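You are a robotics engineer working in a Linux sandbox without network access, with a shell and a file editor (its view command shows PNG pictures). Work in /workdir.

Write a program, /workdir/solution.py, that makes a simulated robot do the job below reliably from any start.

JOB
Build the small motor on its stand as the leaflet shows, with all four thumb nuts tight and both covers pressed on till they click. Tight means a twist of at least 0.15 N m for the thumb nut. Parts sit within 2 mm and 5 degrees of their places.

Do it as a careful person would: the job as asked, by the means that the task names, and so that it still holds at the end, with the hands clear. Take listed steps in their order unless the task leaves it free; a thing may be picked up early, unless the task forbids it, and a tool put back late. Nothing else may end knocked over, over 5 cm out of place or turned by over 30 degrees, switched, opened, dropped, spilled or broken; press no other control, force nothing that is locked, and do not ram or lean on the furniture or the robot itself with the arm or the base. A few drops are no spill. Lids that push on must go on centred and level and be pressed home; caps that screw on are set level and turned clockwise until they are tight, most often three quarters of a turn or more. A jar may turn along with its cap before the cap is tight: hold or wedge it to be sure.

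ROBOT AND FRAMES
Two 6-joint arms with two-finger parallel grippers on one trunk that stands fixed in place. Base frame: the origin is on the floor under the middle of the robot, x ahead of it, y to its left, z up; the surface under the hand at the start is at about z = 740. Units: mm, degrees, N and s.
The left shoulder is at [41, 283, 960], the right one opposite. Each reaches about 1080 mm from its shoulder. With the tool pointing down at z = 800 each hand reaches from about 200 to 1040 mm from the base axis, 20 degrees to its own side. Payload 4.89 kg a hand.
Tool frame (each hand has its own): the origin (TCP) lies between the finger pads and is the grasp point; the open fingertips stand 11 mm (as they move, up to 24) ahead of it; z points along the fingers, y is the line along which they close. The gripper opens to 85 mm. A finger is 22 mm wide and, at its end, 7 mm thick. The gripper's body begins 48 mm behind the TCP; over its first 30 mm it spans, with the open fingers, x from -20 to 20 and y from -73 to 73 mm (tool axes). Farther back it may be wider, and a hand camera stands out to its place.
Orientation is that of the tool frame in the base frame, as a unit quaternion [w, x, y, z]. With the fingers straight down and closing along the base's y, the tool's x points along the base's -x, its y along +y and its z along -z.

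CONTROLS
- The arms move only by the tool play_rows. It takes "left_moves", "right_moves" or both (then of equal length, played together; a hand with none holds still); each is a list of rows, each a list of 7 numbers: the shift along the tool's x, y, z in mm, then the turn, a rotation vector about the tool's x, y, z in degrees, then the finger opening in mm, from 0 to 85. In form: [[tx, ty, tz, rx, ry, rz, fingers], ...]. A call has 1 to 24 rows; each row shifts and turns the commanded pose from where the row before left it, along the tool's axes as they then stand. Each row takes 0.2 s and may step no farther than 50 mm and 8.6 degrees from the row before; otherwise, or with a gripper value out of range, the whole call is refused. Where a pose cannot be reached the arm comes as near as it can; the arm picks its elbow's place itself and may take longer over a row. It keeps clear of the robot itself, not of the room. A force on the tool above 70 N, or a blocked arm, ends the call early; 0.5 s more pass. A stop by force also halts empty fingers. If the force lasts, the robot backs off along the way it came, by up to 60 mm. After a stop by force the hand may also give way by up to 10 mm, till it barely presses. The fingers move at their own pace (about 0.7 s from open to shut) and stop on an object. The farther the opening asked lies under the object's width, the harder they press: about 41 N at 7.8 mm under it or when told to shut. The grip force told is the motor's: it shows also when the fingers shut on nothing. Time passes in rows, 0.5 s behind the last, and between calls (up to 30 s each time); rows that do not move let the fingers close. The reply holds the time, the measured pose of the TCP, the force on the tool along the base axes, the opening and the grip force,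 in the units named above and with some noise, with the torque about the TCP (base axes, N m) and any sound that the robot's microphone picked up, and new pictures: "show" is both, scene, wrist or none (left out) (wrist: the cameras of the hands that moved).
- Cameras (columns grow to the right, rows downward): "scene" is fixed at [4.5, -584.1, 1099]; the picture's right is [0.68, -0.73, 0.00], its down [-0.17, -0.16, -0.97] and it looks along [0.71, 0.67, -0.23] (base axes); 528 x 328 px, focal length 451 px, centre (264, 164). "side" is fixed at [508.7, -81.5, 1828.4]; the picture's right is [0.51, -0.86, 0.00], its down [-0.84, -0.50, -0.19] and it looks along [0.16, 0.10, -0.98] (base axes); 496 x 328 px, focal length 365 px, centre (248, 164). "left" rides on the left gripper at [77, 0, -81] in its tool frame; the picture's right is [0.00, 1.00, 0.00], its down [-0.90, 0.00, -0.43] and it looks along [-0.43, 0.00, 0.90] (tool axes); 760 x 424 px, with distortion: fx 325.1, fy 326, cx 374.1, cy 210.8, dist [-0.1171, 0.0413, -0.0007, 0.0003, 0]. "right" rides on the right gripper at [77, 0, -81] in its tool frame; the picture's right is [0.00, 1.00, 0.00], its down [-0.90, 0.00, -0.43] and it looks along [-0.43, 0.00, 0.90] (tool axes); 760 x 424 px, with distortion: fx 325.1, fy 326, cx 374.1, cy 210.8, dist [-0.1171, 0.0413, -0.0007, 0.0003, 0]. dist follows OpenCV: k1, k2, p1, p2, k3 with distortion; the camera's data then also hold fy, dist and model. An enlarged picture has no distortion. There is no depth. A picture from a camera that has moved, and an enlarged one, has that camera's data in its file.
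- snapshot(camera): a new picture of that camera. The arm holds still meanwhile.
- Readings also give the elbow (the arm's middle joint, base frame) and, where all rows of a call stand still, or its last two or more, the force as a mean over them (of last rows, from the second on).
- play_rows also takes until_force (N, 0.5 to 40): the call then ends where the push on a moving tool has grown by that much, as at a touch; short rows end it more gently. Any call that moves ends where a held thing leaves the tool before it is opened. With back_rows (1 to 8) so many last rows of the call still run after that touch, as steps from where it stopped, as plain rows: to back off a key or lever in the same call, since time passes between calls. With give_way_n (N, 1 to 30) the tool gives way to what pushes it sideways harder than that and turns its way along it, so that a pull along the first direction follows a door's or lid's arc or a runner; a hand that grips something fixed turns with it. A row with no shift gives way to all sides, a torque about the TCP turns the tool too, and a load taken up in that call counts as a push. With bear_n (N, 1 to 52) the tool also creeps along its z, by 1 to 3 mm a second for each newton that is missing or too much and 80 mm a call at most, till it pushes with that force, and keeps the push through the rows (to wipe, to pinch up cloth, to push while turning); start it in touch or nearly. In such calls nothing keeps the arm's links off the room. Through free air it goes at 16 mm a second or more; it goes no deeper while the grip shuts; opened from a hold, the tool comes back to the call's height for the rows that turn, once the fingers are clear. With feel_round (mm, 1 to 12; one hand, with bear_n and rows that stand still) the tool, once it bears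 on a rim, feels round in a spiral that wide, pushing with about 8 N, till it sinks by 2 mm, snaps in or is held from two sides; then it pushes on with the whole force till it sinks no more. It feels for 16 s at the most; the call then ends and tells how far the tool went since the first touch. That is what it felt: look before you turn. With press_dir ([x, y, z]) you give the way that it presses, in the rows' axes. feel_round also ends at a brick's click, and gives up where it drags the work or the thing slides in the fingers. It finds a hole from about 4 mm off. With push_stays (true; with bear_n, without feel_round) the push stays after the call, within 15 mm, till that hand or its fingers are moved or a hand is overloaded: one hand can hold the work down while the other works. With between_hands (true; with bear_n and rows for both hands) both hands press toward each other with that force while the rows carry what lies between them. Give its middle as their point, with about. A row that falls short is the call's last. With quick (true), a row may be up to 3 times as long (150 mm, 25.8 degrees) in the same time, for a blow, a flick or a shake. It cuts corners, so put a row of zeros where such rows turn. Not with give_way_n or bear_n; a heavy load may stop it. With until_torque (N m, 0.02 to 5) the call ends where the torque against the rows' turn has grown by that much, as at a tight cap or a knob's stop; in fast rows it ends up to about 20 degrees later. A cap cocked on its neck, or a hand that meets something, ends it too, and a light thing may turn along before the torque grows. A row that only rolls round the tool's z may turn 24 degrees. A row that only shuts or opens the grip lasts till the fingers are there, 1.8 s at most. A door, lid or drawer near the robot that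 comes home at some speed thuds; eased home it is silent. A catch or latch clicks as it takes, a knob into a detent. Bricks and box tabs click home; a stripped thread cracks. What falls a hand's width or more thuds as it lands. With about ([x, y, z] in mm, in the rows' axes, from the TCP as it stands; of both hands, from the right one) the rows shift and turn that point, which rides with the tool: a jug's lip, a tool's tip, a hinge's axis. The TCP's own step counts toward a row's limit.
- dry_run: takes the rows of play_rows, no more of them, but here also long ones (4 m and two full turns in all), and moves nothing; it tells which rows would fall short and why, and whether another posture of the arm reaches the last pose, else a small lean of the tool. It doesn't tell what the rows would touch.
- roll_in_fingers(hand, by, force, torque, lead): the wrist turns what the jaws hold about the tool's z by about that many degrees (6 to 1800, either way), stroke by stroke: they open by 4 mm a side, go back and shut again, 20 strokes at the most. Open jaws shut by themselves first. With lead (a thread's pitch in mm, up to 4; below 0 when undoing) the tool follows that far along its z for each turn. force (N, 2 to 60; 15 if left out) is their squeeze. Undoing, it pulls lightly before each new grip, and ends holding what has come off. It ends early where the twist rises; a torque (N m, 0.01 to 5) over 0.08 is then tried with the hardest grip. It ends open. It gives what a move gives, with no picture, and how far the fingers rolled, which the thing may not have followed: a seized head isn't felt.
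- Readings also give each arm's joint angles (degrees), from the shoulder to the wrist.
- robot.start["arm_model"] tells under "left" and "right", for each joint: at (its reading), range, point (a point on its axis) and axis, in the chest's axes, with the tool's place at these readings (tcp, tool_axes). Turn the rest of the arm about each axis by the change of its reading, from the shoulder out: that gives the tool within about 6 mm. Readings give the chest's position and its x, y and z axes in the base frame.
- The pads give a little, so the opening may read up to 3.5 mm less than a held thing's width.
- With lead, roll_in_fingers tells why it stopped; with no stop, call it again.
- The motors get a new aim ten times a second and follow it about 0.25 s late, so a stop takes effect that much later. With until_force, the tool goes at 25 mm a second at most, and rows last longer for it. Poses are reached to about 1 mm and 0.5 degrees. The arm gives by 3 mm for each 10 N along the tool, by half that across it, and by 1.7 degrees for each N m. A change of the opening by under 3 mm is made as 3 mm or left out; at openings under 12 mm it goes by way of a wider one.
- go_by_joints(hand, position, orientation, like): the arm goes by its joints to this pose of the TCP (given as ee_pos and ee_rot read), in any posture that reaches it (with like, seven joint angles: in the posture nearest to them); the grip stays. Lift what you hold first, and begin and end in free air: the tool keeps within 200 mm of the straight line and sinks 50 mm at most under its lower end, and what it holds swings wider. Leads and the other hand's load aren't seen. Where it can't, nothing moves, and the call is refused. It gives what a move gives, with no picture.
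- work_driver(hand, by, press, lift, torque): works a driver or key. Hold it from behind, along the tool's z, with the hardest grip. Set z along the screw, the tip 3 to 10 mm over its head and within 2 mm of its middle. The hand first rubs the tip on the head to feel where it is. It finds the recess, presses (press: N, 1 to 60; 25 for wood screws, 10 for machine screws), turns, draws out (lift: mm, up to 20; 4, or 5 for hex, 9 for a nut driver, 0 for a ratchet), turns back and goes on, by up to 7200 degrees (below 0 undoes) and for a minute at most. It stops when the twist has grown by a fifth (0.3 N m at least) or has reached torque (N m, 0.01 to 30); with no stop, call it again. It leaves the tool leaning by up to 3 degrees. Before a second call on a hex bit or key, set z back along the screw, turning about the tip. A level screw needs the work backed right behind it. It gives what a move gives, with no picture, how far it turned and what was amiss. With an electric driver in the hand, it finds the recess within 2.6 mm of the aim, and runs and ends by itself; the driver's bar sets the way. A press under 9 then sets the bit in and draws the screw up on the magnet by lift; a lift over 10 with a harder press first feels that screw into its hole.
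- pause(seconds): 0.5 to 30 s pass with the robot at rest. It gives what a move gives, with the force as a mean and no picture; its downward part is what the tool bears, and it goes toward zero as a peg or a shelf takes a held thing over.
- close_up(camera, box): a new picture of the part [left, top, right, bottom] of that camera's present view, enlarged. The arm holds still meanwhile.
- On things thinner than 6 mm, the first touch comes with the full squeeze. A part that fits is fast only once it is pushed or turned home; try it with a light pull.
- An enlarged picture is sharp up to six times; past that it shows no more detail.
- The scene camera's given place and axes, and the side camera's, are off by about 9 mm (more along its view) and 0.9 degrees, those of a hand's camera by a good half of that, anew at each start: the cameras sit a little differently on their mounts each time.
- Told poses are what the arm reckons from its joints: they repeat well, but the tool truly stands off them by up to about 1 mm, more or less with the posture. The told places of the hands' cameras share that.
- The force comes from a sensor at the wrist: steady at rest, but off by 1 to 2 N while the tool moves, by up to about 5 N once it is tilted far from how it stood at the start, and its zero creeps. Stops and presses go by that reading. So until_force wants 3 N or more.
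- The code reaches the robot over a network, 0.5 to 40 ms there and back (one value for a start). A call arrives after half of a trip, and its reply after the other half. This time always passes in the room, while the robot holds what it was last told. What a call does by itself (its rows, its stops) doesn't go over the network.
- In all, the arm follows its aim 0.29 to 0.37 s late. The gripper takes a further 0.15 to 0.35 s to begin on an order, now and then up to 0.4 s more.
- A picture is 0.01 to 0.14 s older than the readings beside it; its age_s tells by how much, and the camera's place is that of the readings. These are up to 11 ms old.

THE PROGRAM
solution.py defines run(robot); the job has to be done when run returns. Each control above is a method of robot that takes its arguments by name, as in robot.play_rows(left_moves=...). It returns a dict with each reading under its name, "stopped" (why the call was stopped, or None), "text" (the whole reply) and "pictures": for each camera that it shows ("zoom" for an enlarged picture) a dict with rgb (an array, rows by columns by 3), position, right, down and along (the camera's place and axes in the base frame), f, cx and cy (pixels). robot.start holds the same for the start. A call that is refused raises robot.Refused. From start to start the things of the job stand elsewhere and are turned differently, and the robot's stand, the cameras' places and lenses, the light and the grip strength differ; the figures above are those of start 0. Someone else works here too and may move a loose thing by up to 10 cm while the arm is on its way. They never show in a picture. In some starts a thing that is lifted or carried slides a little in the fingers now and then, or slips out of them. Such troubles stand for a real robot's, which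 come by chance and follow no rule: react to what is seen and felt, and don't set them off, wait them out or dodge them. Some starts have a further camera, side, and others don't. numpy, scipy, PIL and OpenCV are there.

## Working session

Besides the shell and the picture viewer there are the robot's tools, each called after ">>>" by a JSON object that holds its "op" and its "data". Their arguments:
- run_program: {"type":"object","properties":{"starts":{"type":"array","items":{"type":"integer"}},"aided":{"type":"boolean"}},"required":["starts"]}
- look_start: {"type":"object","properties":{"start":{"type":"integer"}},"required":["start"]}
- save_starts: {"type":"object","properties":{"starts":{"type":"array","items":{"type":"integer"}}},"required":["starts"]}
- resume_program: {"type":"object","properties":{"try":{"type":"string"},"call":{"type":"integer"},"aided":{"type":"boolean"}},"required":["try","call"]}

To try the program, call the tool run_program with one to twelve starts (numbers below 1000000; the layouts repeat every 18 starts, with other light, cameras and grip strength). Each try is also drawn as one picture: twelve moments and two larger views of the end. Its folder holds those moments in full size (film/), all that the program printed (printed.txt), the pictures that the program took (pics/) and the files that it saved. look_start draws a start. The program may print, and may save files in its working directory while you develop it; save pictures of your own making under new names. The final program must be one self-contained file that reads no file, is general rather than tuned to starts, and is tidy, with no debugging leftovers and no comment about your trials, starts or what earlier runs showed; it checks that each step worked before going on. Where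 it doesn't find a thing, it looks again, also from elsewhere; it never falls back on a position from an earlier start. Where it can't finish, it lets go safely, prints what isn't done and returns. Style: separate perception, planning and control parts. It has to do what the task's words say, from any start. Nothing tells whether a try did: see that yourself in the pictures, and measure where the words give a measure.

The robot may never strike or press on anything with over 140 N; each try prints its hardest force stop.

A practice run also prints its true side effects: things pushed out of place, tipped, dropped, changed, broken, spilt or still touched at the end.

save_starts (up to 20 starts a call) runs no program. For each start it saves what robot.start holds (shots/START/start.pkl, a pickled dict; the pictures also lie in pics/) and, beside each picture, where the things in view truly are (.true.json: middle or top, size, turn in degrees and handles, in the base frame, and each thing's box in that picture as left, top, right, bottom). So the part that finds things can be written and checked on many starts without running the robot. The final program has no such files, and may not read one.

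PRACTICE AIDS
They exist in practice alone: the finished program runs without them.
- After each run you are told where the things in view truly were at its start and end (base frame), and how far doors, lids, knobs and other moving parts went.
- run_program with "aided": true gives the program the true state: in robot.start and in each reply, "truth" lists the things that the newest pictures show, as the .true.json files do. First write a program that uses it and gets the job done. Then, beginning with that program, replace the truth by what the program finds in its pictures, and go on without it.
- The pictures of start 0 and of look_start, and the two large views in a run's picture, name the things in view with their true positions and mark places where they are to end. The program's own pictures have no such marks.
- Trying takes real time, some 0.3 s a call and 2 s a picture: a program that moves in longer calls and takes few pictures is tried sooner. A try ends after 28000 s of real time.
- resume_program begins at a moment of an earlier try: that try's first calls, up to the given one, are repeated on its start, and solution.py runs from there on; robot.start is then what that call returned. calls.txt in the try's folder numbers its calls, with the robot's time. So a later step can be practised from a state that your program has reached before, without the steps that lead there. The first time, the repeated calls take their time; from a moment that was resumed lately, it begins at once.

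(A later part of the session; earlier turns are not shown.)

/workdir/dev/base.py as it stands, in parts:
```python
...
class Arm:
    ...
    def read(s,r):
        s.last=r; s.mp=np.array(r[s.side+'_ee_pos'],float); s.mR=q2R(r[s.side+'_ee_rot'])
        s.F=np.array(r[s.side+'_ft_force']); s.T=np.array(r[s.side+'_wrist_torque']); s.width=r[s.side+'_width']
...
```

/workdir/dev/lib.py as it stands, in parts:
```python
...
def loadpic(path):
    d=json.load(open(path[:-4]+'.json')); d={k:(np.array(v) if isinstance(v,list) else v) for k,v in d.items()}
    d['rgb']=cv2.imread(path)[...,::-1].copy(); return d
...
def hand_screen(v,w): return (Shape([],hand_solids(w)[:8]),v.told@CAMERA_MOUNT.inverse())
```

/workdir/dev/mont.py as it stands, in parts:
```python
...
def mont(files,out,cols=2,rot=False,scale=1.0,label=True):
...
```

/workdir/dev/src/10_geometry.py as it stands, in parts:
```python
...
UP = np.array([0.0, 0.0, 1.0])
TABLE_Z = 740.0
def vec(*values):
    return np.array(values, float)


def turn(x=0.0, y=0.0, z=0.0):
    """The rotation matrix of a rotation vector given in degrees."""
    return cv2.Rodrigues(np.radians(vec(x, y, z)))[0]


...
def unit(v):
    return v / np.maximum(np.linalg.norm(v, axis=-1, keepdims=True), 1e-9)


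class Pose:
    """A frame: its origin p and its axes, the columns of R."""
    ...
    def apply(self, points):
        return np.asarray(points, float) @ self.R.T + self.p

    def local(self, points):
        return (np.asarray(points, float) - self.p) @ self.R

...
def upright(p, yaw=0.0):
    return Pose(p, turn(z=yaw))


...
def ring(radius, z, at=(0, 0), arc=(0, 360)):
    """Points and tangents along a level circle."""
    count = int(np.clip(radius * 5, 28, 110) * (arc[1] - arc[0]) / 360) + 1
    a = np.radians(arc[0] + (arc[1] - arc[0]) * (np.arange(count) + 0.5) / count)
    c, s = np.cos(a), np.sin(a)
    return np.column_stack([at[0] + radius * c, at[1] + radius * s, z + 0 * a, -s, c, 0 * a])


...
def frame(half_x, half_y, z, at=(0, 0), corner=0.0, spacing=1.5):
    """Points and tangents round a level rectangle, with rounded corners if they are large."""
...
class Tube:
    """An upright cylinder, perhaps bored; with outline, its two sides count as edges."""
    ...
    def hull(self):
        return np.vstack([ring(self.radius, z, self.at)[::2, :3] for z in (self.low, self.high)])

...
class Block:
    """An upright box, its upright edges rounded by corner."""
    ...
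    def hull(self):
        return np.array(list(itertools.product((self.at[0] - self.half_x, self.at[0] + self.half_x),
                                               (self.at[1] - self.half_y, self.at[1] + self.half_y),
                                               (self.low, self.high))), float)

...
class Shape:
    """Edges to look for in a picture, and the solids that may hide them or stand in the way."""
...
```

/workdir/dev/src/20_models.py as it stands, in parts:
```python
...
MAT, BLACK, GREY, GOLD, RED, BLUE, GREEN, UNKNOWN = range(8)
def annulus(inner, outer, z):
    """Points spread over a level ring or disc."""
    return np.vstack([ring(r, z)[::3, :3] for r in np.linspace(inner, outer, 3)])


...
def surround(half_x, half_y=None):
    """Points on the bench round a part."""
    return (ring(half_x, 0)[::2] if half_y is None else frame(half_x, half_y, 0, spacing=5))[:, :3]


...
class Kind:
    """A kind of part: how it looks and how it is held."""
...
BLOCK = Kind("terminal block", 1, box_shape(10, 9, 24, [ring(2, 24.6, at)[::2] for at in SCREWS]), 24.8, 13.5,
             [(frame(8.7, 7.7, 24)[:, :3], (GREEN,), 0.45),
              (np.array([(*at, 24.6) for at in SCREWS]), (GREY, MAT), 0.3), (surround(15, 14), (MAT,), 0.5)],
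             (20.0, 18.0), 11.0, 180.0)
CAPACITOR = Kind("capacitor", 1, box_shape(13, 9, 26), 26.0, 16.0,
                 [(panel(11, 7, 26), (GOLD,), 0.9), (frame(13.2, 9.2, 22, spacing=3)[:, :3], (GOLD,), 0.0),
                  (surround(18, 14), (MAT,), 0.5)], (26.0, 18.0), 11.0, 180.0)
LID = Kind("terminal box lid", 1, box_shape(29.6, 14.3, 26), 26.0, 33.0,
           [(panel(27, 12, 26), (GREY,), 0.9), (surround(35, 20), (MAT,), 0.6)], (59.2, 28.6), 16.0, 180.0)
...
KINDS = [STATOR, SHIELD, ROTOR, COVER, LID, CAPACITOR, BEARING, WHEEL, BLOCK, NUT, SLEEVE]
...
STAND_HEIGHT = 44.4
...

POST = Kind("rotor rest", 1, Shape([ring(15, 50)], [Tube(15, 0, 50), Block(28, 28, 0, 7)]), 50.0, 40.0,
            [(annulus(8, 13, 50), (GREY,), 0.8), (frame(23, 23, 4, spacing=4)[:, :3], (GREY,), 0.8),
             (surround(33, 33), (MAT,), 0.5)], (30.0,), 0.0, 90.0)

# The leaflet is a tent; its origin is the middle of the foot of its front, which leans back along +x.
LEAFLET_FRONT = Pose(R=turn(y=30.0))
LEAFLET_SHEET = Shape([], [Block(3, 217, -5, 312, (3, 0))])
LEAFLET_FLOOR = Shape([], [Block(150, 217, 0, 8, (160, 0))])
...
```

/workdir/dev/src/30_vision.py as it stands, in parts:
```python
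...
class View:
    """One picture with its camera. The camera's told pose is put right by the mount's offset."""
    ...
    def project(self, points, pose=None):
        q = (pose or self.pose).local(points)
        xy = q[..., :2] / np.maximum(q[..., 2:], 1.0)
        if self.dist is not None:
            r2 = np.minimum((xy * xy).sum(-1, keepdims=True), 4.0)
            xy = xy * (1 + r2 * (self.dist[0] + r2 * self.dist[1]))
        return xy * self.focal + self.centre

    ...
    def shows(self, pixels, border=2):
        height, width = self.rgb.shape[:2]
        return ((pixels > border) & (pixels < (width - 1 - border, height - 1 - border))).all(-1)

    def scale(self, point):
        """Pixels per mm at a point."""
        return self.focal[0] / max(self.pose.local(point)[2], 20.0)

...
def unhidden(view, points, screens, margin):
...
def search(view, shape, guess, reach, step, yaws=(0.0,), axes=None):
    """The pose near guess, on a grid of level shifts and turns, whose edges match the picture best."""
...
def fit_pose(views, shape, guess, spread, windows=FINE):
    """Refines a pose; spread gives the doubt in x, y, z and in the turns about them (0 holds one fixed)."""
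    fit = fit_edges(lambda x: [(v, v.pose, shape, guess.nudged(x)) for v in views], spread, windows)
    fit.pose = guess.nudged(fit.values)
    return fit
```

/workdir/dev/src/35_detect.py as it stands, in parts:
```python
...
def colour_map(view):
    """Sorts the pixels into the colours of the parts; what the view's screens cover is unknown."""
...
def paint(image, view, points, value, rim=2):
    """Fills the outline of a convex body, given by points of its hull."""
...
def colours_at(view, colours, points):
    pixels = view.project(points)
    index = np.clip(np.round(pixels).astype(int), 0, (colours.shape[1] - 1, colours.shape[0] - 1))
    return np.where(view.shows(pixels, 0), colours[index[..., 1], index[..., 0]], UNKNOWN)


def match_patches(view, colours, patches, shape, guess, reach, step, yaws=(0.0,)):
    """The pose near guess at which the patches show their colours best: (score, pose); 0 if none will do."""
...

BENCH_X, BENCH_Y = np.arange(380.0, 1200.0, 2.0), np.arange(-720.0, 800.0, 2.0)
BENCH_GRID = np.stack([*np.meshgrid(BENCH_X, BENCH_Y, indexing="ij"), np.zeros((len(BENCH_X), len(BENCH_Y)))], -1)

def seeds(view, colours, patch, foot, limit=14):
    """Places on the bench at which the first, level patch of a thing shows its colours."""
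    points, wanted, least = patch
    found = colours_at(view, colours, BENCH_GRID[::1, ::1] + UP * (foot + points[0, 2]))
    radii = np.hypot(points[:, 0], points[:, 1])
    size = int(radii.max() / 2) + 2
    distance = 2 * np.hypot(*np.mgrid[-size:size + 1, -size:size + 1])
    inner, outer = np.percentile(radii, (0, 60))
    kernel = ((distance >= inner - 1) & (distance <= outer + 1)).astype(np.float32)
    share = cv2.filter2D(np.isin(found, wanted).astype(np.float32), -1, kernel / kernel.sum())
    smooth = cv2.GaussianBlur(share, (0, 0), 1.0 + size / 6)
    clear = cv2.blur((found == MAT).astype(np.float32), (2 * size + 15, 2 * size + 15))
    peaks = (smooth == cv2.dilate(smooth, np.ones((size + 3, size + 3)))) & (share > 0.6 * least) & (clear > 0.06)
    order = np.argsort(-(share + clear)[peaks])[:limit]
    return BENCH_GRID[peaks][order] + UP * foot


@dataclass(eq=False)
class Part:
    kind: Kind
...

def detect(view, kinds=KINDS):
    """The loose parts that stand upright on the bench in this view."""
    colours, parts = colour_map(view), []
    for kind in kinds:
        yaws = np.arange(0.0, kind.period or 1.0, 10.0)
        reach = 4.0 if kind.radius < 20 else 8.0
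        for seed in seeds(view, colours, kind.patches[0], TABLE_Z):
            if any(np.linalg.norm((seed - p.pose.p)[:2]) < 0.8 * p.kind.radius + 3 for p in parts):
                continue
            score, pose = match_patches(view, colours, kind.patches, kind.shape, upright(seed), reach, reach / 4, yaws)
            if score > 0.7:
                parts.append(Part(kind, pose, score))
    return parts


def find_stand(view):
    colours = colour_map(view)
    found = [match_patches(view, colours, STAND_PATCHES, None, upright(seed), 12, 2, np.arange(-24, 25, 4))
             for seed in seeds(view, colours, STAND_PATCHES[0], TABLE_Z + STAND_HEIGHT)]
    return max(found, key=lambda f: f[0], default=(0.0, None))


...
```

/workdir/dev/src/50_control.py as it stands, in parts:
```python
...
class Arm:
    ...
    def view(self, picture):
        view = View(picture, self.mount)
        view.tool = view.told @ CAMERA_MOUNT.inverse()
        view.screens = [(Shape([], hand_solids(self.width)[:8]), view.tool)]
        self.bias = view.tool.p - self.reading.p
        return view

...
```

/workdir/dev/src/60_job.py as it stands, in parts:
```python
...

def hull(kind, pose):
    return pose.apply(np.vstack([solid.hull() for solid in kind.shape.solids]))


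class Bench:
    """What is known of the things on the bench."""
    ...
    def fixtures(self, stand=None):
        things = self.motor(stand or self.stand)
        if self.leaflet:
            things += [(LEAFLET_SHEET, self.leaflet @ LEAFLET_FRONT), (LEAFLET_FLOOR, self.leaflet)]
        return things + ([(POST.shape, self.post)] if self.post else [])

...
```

```bash
cd /workdir && python3 - <<'E'
import re
p='dev/src/20_models.py'; s=open(p).read()
a=s.index('POST = Kind'); b=s.index('# The leaflet is a tent')
s=s[:a]+'''POST = Kind("rotor rest", 1,
            Shape([ring(6, 43.3), ring(16, 43.3), frame(30, 30, 3)], [Tube(16, 0, 43, 6), Block(30, 30, 0, 3)]),
            43.3, 43.0,
            [(annulus(8.5, 14, 43.3), (GREY,), 0.8), (frame(25, 25, 3, spacing=4)[:, :3], (GREY,), 0.8),
             (annulus(0.5, 3, 43.3), (BLACK, MAT), 0.3), (surround(36, 36), (MAT,), 0.5)], (32.0,), 0.0, 90.0)

'''+s[b:]
open(p,'w').write(s)
p='dev/src/35_detect.py'; s=open(p).read()
a=s.index('def detect(view'); b=s.index('def find_stand')
s=s[:a]+'''def bench_outline(colours):
    """The outline of the bench top in a picture."""
    top = cv2.morphologyEx((colours == MAT).astype(np.uint8), cv2.MORPH_OPEN, np.ones((9, 9)))
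    count, labels, stats, _ = cv2.connectedComponentsWithStats(top)
    large = 1 + np.flatnonzero(stats[1:, cv2.CC_STAT_AREA] > 0.03 * top.size)
    points = cv2.findNonZero(np.isin(labels, large).astype(np.uint8))
    return None if points is None else cv2.convexHull(points)


def silhouette(view, kind, pose):
    mask = np.zeros(view.rgb.shape[:2], np.uint8)
    for solid in kind.shape.solids:
        paint(mask, view, pose.apply(solid.hull()), 1)
    return mask > 0


def fit_on_bench(views, kind, guess, reach, swing=6.0):
    """Fits the edges of a part that stands on the bench, within reach mm and swing degrees of the guess."""
    step = max(1.2 / views[0].scale(guess.p), reach / 9, 0.5)
    yaws = np.arange(-swing, swing + 1, 3.0) if kind.period else (0.0,)
    pose = search(views[0], kind.shape, guess, reach, step, yaws)[0]
    return fit_pose(views, kind.shape, pose, (2, 2, 0, 0, 0, 3 * bool(kind.period)), (2 * step, step, 0.6 * step, 0.5))


def detect(view, kinds=KINDS):
    """The loose parts that stand upright on the bench in this view."""
    colours, candidates, parts = colour_map(view), [], []
    outline = bench_outline(colours)
    for kind in kinds if outline is not None else ():
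        yaws = np.arange(0.0, kind.period or 1.0, 10.0)
        reach = 4.0 if kind.radius < 20 else 8.0
        for seed in seeds(view, colours, kind.patches[0], TABLE_Z):
            if cv2.pointPolygonTest(outline, tuple(view.project(seed)), True) < 0.4 * kind.radius * view.scale(seed):
                continue
            score, pose = match_patches(view, colours, kind.patches, kind.shape, upright(seed), reach, reach / 4, yaws)
            if score > 0.68:
                fit = fit_on_bench([view], kind, pose, 3.0)
                candidates.append(Part(kind, fit.pose, score * fit.support))
                DEBUG.append((kind.name, fit.pose.p, fit.pose.yaw, score, fit.support, fit.count))
    taken = np.zeros(colours.shape, bool)
    for part in sorted(candidates, key=lambda c: -c.score - c.kind.radius / 200):
        mask = silhouette(view, part.kind, part.pose)
        if part.score > 0.45 and taken[mask].mean() < 0.5:
            taken |= mask
            parts.append(part)
    return parts
DEBUG=[]

'''+s[b:]
open(p,'w').write(s)
E
cat > dev/t_det.py <<'E'
from lib import *
import time
R='/workdir/runs/008_start0/pics/'
ML=Pose((-2.21,-1.35,-3.19),turn(.32,-.28,-.21)); MR=Pose((-1.18,-.52,-.11),turn(.2,0,.12))
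b=Bench(); b.stand=upright((750.4,100.5,784.4)); b.leaflet=upright((957.2,3.3,740),-4)
for f,M in (('057',MR),('061',MR),('066',ML),('070',ML),('073',ML),('077',ML)):
    v=View(loadpic(R+f+'_zoom.png'),M); v.screens=[hand_screen(v,85)]+b.fixtures()
    DEBUG.clear(); t=time.time(); ps=detect(v,KINDS+[POST]); print(f,time.time()-t)
    for d in DEBUG: print('  ',*[np.round(x,2) if not isinstance(x,str) else x for x in d], '*' if any(np.allclose(p.pose.p,d[1]) for p in ps) else '')
E
cd dev && python3 t_det.py
```

```text
057 1.2831318378448486
   encoder cover [ 558.88 -229.54  740.  ] 0.0 0.89 0.61 269 *
   bearing [568.33 -40.81 740.  ] 0.0 1.0 0.77 345 *
   bearing [583.89 116.89 740.  ] 0.0 0.94 0.69 308 *
   encoder wheel [ 684.47 -260.55  740.  ] 0.0 0.97 0.72 263 *
   thumb nut [ 645.05 -133.09  740.  ] 0.0 1.0 0.81 220 *
   thumb nut [ 631.11 -176.35  740.  ] 0.0 1.0 0.76 194 *
   thumb nut [ 732.91 -155.07  740.  ] 0.0 1.0 0.72 221 *
   thumb nut [645.82 -86.12 740.  ] 0.0 1.0 0.8 220 *
   spacer sleeve [533.69  57.64 740.  ] 0.0 0.83 0.95 145 *
   spacer sleeve [ 809.67 -313.8   740.  ] 0.0 0.83 0.7 141 *
061 1.6484060287475586
   rear end shield [ 840.87 -100.4   740.  ] 0.14 0.99 0.71 610 *
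   rotor [ 802.28 -135.87  740.  ] 0.0 0.88 0.12 460 
   rotor [803.28 -94.72 740.  ] 0.0 0.86 0.15 491 
   terminal box lid [ 811.79 -116.07  740.  ] 89.93 0.89 0.32 326 
   encoder wheel [ 683.94 -260.51  740.  ] 0.0 0.99 0.85 163 *
   thumb nut [ 732.71 -154.97  740.  ] 0.0 1.0 0.85 197 *
   spacer sleeve [ 809.88 -313.93  740.  ] 0.0 0.83 0.94 144 *
   spacer sleeve [887.47  56.58 740.  ] 0.0 0.86 0.79 145 *
   spacer sleeve [863.99 114.41 740.  ] 0.0 0.87 0.83 145 *
066 1.8927505016326904
   rotor [569.87 222.83 740.  ] 0.0 0.98 0.65 493 *
   terminal box lid [637.57 354.37 740.  ] 145.34 1.0 0.77 361 *
   terminal box lid [788.34 279.74 740.  ] 89.56 0.98 0.31 360 
   capacitor [722.44 300.81 740.  ] 82.17 0.96 0.35 198 
   bearing [582.81 116.98 740.  ] 0.0 0.99 0.85 344 *
   bearing [567.26 -39.95 740.  ] 0.0 0.99 0.79 345 *
   terminal block [700.07 268.99 740.  ] 161.2 0.94 0.84 258 *
   thumb nut [ 730.68 -152.95  740.  ] 0.0 0.99 0.73 220 *
   thumb nut [644.3  -84.75 740.  ] 0.0 1.0 0.76 220 *
   thumb nut [ 629.81 -174.54  740.  ] 0.0 0.98 0.71 221 *
   thumb nut [ 643.77 -131.42  740.  ] 0.0 0.99 0.71 220 *
   thumb nut [729.35 307.17 740.  ] 0.0 0.88 0.42 221 
   spacer sleeve [532.97  57.85 740.  ] 0.0 0.77 0.86 112 *
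070 1.700411319732666
   rear end shield [839.04 -98.84 740.  ] -0.16 0.98 0.7 613 *
   rotor [813.12 243.15 740.  ] 0.0 0.88 0.27 490 
   rotor [840.73 -37.61 740.  ] 0.0 0.84 0.17 492 
   rotor [802.22 -40.03 740.  ] 0.0 0.89 0.16 490 
   terminal box lid [817.25 275.05 740.  ] 0.06 0.98 0.49 360 *
   terminal box lid [810.71 -78.33 740.  ] 88.39 0.98 0.3 360 
   spacer sleeve [885.3   56.88 740.  ] 0.0 0.82 0.92 145 *
   spacer sleeve [862.04 114.23 740.  ] 0.0 0.8 0.94 144 *
073 1.634239912033081
   stator [737.13 394.54 740.  ] 0.0 1.0 0.72 327 *
   rotor [615.94 369.53 740.  ] 0.0 0.9 0.22 477 
   rotor [569.78 223.35 740.  ] 0.0 0.97 0.68 489 *
   terminal box lid [637.81 355.4  740.  ] 145.16 1.0 0.97 329 *
   terminal box lid [788.76 295.28 740.  ] 88.99 1.0 0.39 360 
   capacitor [723.18 313.92 740.  ] -1.57 1.0 0.43 198 
   bearing [582.7  117.02 740.  ] 0.0 0.91 0.76 346 *
   terminal block [700.12 269.15 740.  ] 161.16 0.94 0.77 259 *
077 1.4775452613830566
   stator [737.74 394.33 740.  ] 0.0 0.9 0.94 327 *
   rotor [800.58 316.54 740.  ] 0.0 0.88 0.22 490 
   terminal box lid [818.18 305.96 740.  ] -0.06 0.99 0.43 344 
   capacitor [727.9  309.63 740.  ] 90.23 0.94 0.94 154 *
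   terminal block [700.47 269.01 740.  ] 160.52 0.96 0.93 242 *
   thumb nut [727.16 309.79 740.  ] 0.0 0.9 0.22 194 
   spacer sleeve [861.98 114.9  740.  ] 0.0 0.85 0.81 144 *
   spacer sleeve [881.23  65.61 740.  ] 0.0 0.7 0.5 56 
```

```bash
cd /workdir && python3 - <<'E'
p='dev/src/35_detect.py'; s=open(p).read()
s=s.replace('''def seeds(view, colours, patch, foot, limit=14):''','''def seeds(view, colours, patch, foot, radius, limit=14):''')
s=s.replace("BENCH_GRID[::1, ::1] + UP","BENCH_GRID + UP")
s=s.replace("(2 * size + 15, 2 * size + 15))","(int(radius) + 19,) * 2)")
s=s.replace("seeds(view, colours, kind.patches[0], TABLE_Z):","seeds(view, colours, kind.patches[0], TABLE_Z, kind.radius):")
s=s.replace("TABLE_Z + STAND_HEIGHT)]","TABLE_Z + STAND_HEIGHT, 120)]")
s=s.replace('''    step = max(1.2 / views[0].scale(guess.p), reach / 9, 0.5)
    yaws = np.arange(-swing, swing + 1, 3.0) if kind.period else (0.0,)
''','''    step = max(1.2 / views[0].scale(guess.p), reach / 8, 0.5)
    yaws = np.arange(-swing, swing + 1, min(swing / 2, 80 * step / kind.radius)) if kind.period else (0.0,)
''')
s=s.replace('''                fit = fit_on_bench([view], kind, pose, 3.0)
                candidates''','''                boxy = kind in (BLOCK, CAPACITOR)
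                fit = fit_on_bench([view], kind, pose, 11.0 if boxy else 4.0, 90.0 if boxy else 8.0)
                score = match_patches(view, colours, kind.patches, kind.shape, fit.pose, 1.0, 1.0)[0]
                candidates''')
open(p,'w').write(s)
E
cd dev && python3 t_det.py | grep -v "thumb nut.*\*\|bearing.*\*\|sleeve.*\*"
```

```text
057 1.4218063354492188
   encoder cover [ 558.88 -229.54  740.  ] 0.0 0.82 0.61 269 *
   terminal box lid [ 801.38 -115.11  740.  ] 90.18 0.95 0.41 262 
   encoder wheel [ 684.47 -260.55  740.  ] 0.0 0.97 0.72 263 *
061 1.898615837097168
   rear end shield [ 840.86 -100.4   740.  ] 0.2 0.99 0.71 610 *
   rotor [ 806.23 -132.42  740.  ] 0.0 0.0 0.16 469 
   rotor [803.28 -94.72 740.  ] 0.0 0.86 0.15 491 
   terminal box lid [ 808.35 -116.1   740.  ] 89.72 0.0 0.52 324 
   encoder wheel [ 683.94 -260.51  740.  ] 0.0 0.98 0.85 163 *
066 2.6949312686920166
   rotor [569.87 222.83 740.  ] 0.0 0.99 0.65 493 *
   terminal box lid [637.56 354.37 740.  ] 145.36 1.0 0.78 361 *
   terminal box lid [788.33 279.74 740.  ] 89.61 0.99 0.31 360 
   capacitor [727.14 309.37 740.  ] 90.92 1.0 0.99 198 *
   terminal block [700.08 268.97 740.  ] 160.75 0.95 0.82 258 *
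   thumb nut [729.35 307.17 740.  ] 0.0 0.88 0.42 221 
070 2.1202712059020996
   rear end shield [839.04 -98.84 740.  ] -0.17 0.98 0.71 613 *
   rotor [813.12 243.15 740.  ] 0.0 0.89 0.27 490 
   rotor [842.04 -40.11 740.  ] 0.0 0.0 0.17 494 
   rotor [803.56 -45.25 740.  ] 0.0 0.88 0.19 490 
   terminal box lid [819.07 275.07 740.  ] 0.01 0.0 0.37 360 
   terminal box lid [809.72 -78.48 740.  ] 83.5 1.0 0.29 360 
073 2.382434844970703
   stator [737.12 394.56 740.  ] 0.0 0.93 0.72 327 *
   rotor [617.46 368.51 740.  ] 0.0 0.89 0.26 481 
   rotor [569.78 223.35 740.  ] 0.0 0.97 0.68 489 *
   terminal box lid [637.8 355.4 740. ] 145.16 1.0 0.97 329 *
   terminal box lid [788.77 295.28 740.  ] 89.09 1.0 0.39 360 
   capacitor [727.2  309.76 740.  ] -89.77 0.98 0.93 198 *
   terminal block [700.1  269.14 740.  ] 160.56 0.98 0.78 259 *
077 2.018764019012451
   stator [737.74 394.33 740.  ] 0.0 0.88 0.94 327 *
   rotor [800.28 313.56 740.  ] 0.0 0.0 0.24 491 
   terminal box lid [818.29 310.21 740.  ] 0.03 0.0 0.53 344 
   capacitor [727.87 309.63 740.  ] 90.21 0.88 0.99 154 *
   terminal block [700.49 269.   740.  ] 160.56 0.96 0.92 243 *
   thumb nut [727.16 309.79 740.  ] 0.0 0.9 0.22 194 
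   spacer sleeve [881.23  65.61 740.  ] 0.0 0.7 0.5 56 
```

```bash
cd /workdir/dev && cat > t_p2.py <<'E'
from lib import *
R='/workdir/runs/008_start0/pics/'
ML=Pose((-2.21,-1.35,-3.19),turn(.32,-.28,-.21))
v=View(loadpic(R+'070_zoom.png'),ML); c=colour_map(v)
print(seeds(v,c,POST.patches[0],TABLE_Z,43))
pose=upright((820.15,290.28,740))
for pts,w,l in POST.patches:
    P=pose.apply(pts); P=P[unhidden(v,P,[(POST.shape,pose)],-.4)]; print(len(pts),np.bincount(colours_at(v,c,P),minlength=8))
E
python3 t_p2.py
```

```text
[[ 808.  268.  740.]
 [ 816.  -66.  740.]
 [ 846.  -64.  740.]
 [ 850. -102.  740.]
 [ 812.  -98.  740.]
 [ 968.  170.  740.]
 [ 942. -130.  740.]
 [ 964.  100.  740.]
 [ 770.   80.  740.]
 [ 962.  -72.  740.]
 [ 770.  120.  740.]
 [ 964.  -72.  740.]
 [ 968. -178.  740.]
 [1036.  176.  740.]]
58 [ 0  0 58  0  0  0  0  0]
48 [ 0  0 38  0  0  0  0  0]
30 [ 3 25  2  0  0  0  0  0]
56 [51  0  0  0  0  0  0  0]
```

```bash
cd /workdir && python3 - <<'E'
p='dev/src/35_detect.py'; s=open(p).read()
a=s.index('BENCH_X, BENCH_Y ='); b=s.index('@dataclass(eq=False)\nclass Part')
s=s[:a]+'''CELL = 2.0
BENCH_GRID = np.stack(np.meshgrid(np.arange(300.0, 1250.0, CELL), np.arange(-800.0, 900.0, CELL), 0.0,
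                                  indexing="ij"), -1)[:, :, 0]


def grid_in_view(view):
    """The part of the bench's grid that the view may show."""
    shown = np.zeros(BENCH_GRID[::10, ::10].shape[:2], bool)
    for z in (TABLE_Z, TABLE_Z + 90):
        points = BENCH_GRID[::10, ::10] + UP * z
        shown |= view.shows(view.project(points), -20) & (view.pose.local(points)[..., 2] > 20)
    rows, columns = np.nonzero(shown) if shown.any() else ([0], [0])
    return BENCH_GRID[10 * min(rows):10 * max(rows) + 10, 10 * min(columns):10 * max(columns) + 10]


def seeds(view, colours, patches, foot, limit=12):
    """Places on the bench at which a thing's level patches, taken as rings, show their colours."""
    grid, shares = grid_in_view(view), []
    for points, wanted, least in patches:
        radii = np.hypot(points[:, 0], points[:, 1])
        if least and np.ptp(points[:, 2]) < 1 and np.abs(points[:, :2].mean(0)).max() < 3:
            inner, outer = np.percentile(radii, (100, 100) if wanted == (MAT,) else (0, 60))
            size = int(outer / CELL) + 2
            distance = CELL * np.hypot(*np.mgrid[-size:size + 1, -size:size + 1])
            kernel = ((distance >= inner - 1) & (distance <= outer + 1)).astype(np.float32)
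            found = colours_at(view, colours, grid + UP * (foot + points[0, 2]))
            shares.append(cv2.filter2D(np.isin(found, wanted).astype(np.float32), -1, kernel / kernel.sum()))
    size = int(np.abs(patches[0][0][:, :2]).max() / CELL) + 2
    merit = cv2.GaussianBlur(shares[0] + np.mean(shares, 0), (0, 0), 0.6 + size / 8)
    peaks = (merit == cv2.dilate(merit, np.ones((size + 3, size + 3)))) & (shares[0] > 0.6 * patches[0][2])
    return grid[peaks][np.argsort(-merit[peaks])[:limit]] + UP * foot


'''+s[b:]
s=s.replace("seeds(view, colours, kind.patches[0], TABLE_Z, kind.radius):","seeds(view, colours, kind.patches, TABLE_Z):")
s=s.replace("STAND_PATCHES[0], TABLE_Z + STAND_HEIGHT, 120)]","STAND_PATCHES, TABLE_Z + STAND_HEIGHT)]")
open(p,'w').write(s)
E
cd dev && python3 t_det.py | grep -v "thumb nut.*\*\|bearing.*\*\|sleeve.*\*"
```

```text
057 1.008333683013916
   encoder cover [ 558.88 -229.54  740.  ] 0.0 0.82 0.61 269 *
   encoder wheel [ 684.47 -260.55  740.  ] 0.0 0.97 0.72 263 *
061 1.9020507335662842
   rear end shield [ 840.86 -100.4   740.  ] 0.2 0.99 0.71 610 *
   rotor [ 806.23 -132.42  740.  ] 0.0 0.0 0.16 469 
   rotor [803.28 -94.72 740.  ] 0.0 0.86 0.15 491 
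   terminal box lid [ 808.35 -116.1   740.  ] 89.72 0.0 0.52 324 
   terminal box lid [808.49 -89.23 740.  ] 89.78 0.0 0.58 332 
   encoder wheel [ 683.94 -260.51  740.  ] 0.0 0.98 0.85 163 *
066 2.617342948913574
   stator [736.86 393.81 740.  ] 0.0 0.94 0.84 205 *
   rotor [569.87 222.83 740.  ] 0.0 0.99 0.65 493 *
   terminal box lid [637.56 354.37 740.  ] 145.36 1.0 0.78 361 *
   terminal box lid [788.33 279.74 740.  ] 89.61 0.99 0.31 360 
   terminal box lid [799.03 -78.24 740.  ] 89.13 1.0 0.6 268 *
   capacitor [727.17 309.37 740.  ] 90.45 1.0 0.98 198 *
   terminal block [700.08 268.97 740.  ] 160.75 0.95 0.82 258 *
   thumb nut [727.34 302.39 740.  ] 0.0 0.91 0.36 221 
070 2.56732439994812
   rear end shield [839.04 -98.84 740.  ] -0.17 0.98 0.71 613 *
   rotor [803.56 -45.25 740.  ] 0.0 0.88 0.19 490 
   rotor [813.12 243.15 740.  ] 0.0 0.89 0.27 490 
   rotor [842.04 -40.11 740.  ] 0.0 0.0 0.17 494 
   terminal box lid [817.65 271.5  740.  ] -0.36 1.0 0.54 360 
   terminal box lid [822.72 -63.11 740.  ] -0.14 1.0 0.46 360 
   terminal box lid [848.99 -65.98 740.  ] 167.36 0.87 0.26 360 
   rotor rest [820.17 290.02 740.  ] 0.02 1.0 0.99 252 *
   rotor rest [825.8  -88.08 740.  ] -0.42 0.0 0.38 253 
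073 1.7263145446777344
   stator [737.12 394.56 740.  ] 0.0 0.93 0.72 327 *
   rotor [617.46 368.51 740.  ] 0.0 0.89 0.26 481 
   rotor [569.78 223.35 740.  ] 0.0 0.97 0.68 489 *
   capacitor [727.2  309.76 740.  ] -89.77 0.98 0.93 198 *
   terminal block [700.1  269.11 740.  ] 160.08 0.98 0.79 259 *
077 2.065359592437744
   stator [737.74 394.33 740.  ] 0.0 0.88 0.94 327 *
   rotor [800.28 313.56 740.  ] 0.0 0.0 0.24 491 
   terminal box lid [818.19 305.95 740.  ] -0.09 0.0 0.43 344 
   capacitor [727.87 309.63 740.  ] 90.21 0.88 0.99 154 *
   terminal block [700.49 269.   740.  ] 160.56 0.96 0.92 243 *
   thumb nut [727.16 309.79 740.  ] 0.0 0.9 0.22 194 
   spacer sleeve [881.23  65.61 740.  ] 0.0 0.7 0.5 56 
   rotor rest [820.19 290.42 740.  ] 0.02 1.0 0.94 272 *
```

```bash
cd /workdir && python3 - <<'E'
p='dev/src/35_detect.py'; s=open(p).read()
s=s.replace("reach = 4.0 if kind.radius < 20 else 8.0","reach, step = (4.0, 1.0) if kind.radius < 20 else (18.0 if kind is LID else 8.0, 2.0)")
s=s.replace("upright(seed), reach, reach / 4, yaws)","upright(seed), reach, step, yaws)")
s=s.replace("            if score > 0.68:\n","            if score > 0.68 and view.shows(view.project(hull(kind, pose))).mean() > 0.85:\n")
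s=s.replace('''def silhouette(''','''def hull(kind, pose):
    return pose.apply(np.vstack([solid.hull() for solid in kind.shape.solids]))


def silhouette(''')
open(p,'w').write(s)
p='dev/src/60_job.py'; s=open(p).read()
s=s.replace('''def hull(kind, pose):
    return pose.apply(np.vstack([solid.hull() for solid in kind.shape.solids]))


''','')
open(p,'w').write(s)
E
cd dev && python3 t_det.py | grep  "\*\|^0"| grep -v "thumb nut.*\*\|bearing.*\*\|sleeve.*\*"
```

```text
057 1.0348618030548096
   encoder cover [ 558.88 -229.54  740.  ] 0.0 0.82 0.61 269 *
   encoder wheel [ 684.47 -260.55  740.  ] 0.0 0.97 0.72 263 *
061 2.0744006633758545
   rear end shield [ 840.86 -100.4   740.  ] 0.2 0.99 0.71 610 *
066 2.632007360458374
   rotor [569.87 222.83 740.  ] 0.0 0.99 0.65 493 *
   terminal box lid [637.56 354.37 740.  ] 145.36 1.0 0.78 361 *
   capacitor [727.17 309.37 740.  ] 90.45 1.0 0.98 198 *
   terminal block [700.08 268.97 740.  ] 160.75 0.95 0.82 258 *
070 2.793527603149414
   rear end shield [839.04 -98.84 740.  ] -0.17 0.98 0.71 613 *
   rotor rest [820.17 290.02 740.  ] 0.02 1.0 0.99 252 *
073 1.803539514541626
   stator [737.12 394.56 740.  ] 0.0 0.93 0.72 327 *
   rotor [569.78 223.35 740.  ] 0.0 0.97 0.68 489 *
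   capacitor [727.2  309.76 740.  ] -89.77 0.98 0.93 198 *
   terminal block [700.1  269.11 740.  ] 160.08 0.98 0.79 259 *
077 2.157134771347046
   stator [737.74 394.33 740.  ] 0.0 0.88 0.94 327 *
   capacitor [727.87 309.63 740.  ] 90.21 0.88 0.99 154 *
   terminal block [700.49 269.   740.  ] 160.56 0.96 0.92 243 *
   rotor rest [820.19 290.42 740.  ] 0.02 1.0 0.94 272 *
```

```bash
cd /workdir/dev && cat > t_p2.py <<'E'
from lib import *
R='/workdir/runs/008_start0/pics/'
ML=Pose((-2.21,-1.35,-3.19),turn(.32,-.28,-.21))
v=View(loadpic(R+'073_zoom.png'),ML); c=colour_map(v)
print(seeds(v,c,LID.patches,TABLE_Z))
print([ (np.abs(p[0][:,:2].mean(0))) for k in KINDS for p in k.patches if np.abs(p[0][:,:2].mean(0)).max()>1])
o=bench_outline(c); print(cv2.pointPolygonTest(o,tuple(v.project(vec(637,355,740))),True))
print(match_patches(v,c,LID.patches,LID.shape,upright((637,355,740)),18,2,np.arange(0,180,10.))[0])
E
python3 t_p2.py
```

```text
[[480. 196. 740.]
 [480. 198. 740.]
 [480. 200. 740.]
 [480. 202. 740.]
 [480. 204. 740.]
 [480. 206. 740.]
 [480. 246. 740.]
 [480. 490. 740.]
 [480. 310. 740.]
 [480. 364. 740.]
 [480. 368. 740.]
 [480. 366. 740.]]
[]
186.3293333947225
1.0
```

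```bash
cd /workdir && python3 - <<'E'
p='dev/src/35_detect.py'; s=open(p).read()
a=s.index('def bench_outline'); b=s.index('def hull(')
s=s[:a]+s[b:]
s=s.replace('''def seeds(view''','''def bench_top(colours):
    """Marks the convex outline of the bench top in a picture."""
    bare = cv2.morphologyEx((colours == MAT).astype(np.uint8), cv2.MORPH_OPEN, np.ones((9, 9)))
    _, labels, stats, _ = cv2.connectedComponentsWithStats(bare)
    large = 1 + np.flatnonzero(stats[1:, cv2.CC_STAT_AREA] > 0.03 * bare.size)
    points, top = cv2.findNonZero(np.isin(labels, large).astype(np.uint8)), np.zeros_like(bare)
    return top if points is None else cv2.fillConvexPoly(top, cv2.convexHull(points), 1)


def seeds(view''')
s=s.replace('''    return grid[peaks][np''','''    peaks &= ndimage.binary_erosion(colours_at(view, bench_top(colours), grid + UP * TABLE_Z) == 1, iterations=2)
    return grid[peaks][np''')
s=s.replace('''    outline = bench_outline(colours)
    for kind in kinds if outline is not None else ():''','''    for kind in kinds:''')
s=s.replace('''            if cv2.pointPolygonTest(outline, tuple(view.project(seed)), True) < 0.4 * kind.radius * view.scale(seed):
                continue
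''','')
open(p,'w').write(s)
E
cd dev && python3 t_det.py | grep  "\*\|^0"| cut -c1-22 | tr -s ' \n' ' '
```

```text
057 1.6432445049285889 encoder cover [ 558 bearing [568.33 -40 bearing [583.89 116 encoder wheel [ 684 thumb nut [645.82 - thumb nut [ 631.11 thumb nut [ 732.91 thumb nut [ 645.05 spacer sleeve [ 809 spacer sleeve [533. 061 2.454134464263916 rear end shield [ 8 thumb nut [ 732.71 spacer sleeve [863. spacer sleeve [ 809 spacer sleeve [887. 066 3.084381341934204 rotor [569.87 222.8 terminal box lid [6 capacitor [727.17 3 bearing [582.81 116 bearing [567.26 -39 terminal block [700 thumb nut [644.3 - thumb nut [ 629.81 thumb nut [ 643.77 thumb nut [ 730.68 spacer sleeve [532. 070 3.1198008060455322 rear end shield [83 spacer sleeve [862. spacer sleeve [885. rotor rest [820.17 073 2.614015817642212 stator [737.12 394. rotor [569.78 223.3 terminal box lid [6 capacitor [727.2 3 bearing [582.7 117 terminal block [700 077 2.596120595932007 stator [737.74 394. capacitor [727.87 3 terminal block [700 spacer sleeve [861. rotor rest [820.19 
```

```bash
cd /workdir/dev && cat > t_v.py <<'E'
from lib import *
import glob
out=[]
for name,p in (('block',(700,269,752)),('cap',(727,309,753)),('lid',(637.5,355,753))):
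  c=[]
  for f in sorted(glob.glob('/workdir/runs/00[2-8]_start0/pics/*_zoom.png')):
    v=View(loadpic(f)); px=v.project(vec(*p)); s=v.scale(vec(*p))
    if v.shows(px,10*s) and v.pose.local(vec(*p))[2]>0: c.append((s,f,px,v))
  c.sort(key=lambda x:-x[0])
  for s,f,px,v in c[:4]:
    r=int(s*(26 if name!='lid' else 42)); M=np.float32([[300/(2*r),0,150-px[0]*300/(2*r)],[0,300/(2*r),150-px[1]*300/(2*r)]])
    im=cv2.warpAffine(v.rgb[...,::-1],M,(300,300),flags=cv2.INTER_CUBIC)[::-1,::-1].copy(); out.append(im)
    d=v.pose.p-vec(*p); print(name,f[-28:],round(s,1),'eye az',round(np.degrees(np.arctan2(d[1],d[0]))),'el',round(np.degrees(np.arcsin(unit(d)[2]))))
mont(out,'/workdir/v/m.png',4)
E
python3 t_v.py
```

```text
block 004_start0/pics/079_zoom.png 9.9 eye az 180 el 67
block 004_start0/pics/075_zoom.png 9.0 eye az 21 el 90
block 003_start0/pics/023_zoom.png 6.1 eye az 165 el 67
block 004_start0/pics/005_zoom.png 2.0 eye az -98 el 54
cap 004_start0/pics/070_zoom.png 9.9 eye az 180 el 67
cap 004_start0/pics/067_zoom.png 9.0 eye az 17 el 90
cap 003_start0/pics/023_zoom.png 5.8 eye az -170 el 61
cap 004_start0/pics/032_zoom.png 3.2 eye az 128 el 59
lid 003_start0/pics/024_zoom.png 5.7 eye az -103 el 70
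lid 004_start0/pics/062_zoom.png 5.7 eye az 178 el 67
lid 004_start0/pics/037_zoom.png 2.5 eye az -117 el 60
lid 005_start0/pics/039_zoom.png 2.3 eye az 154 el 39
```

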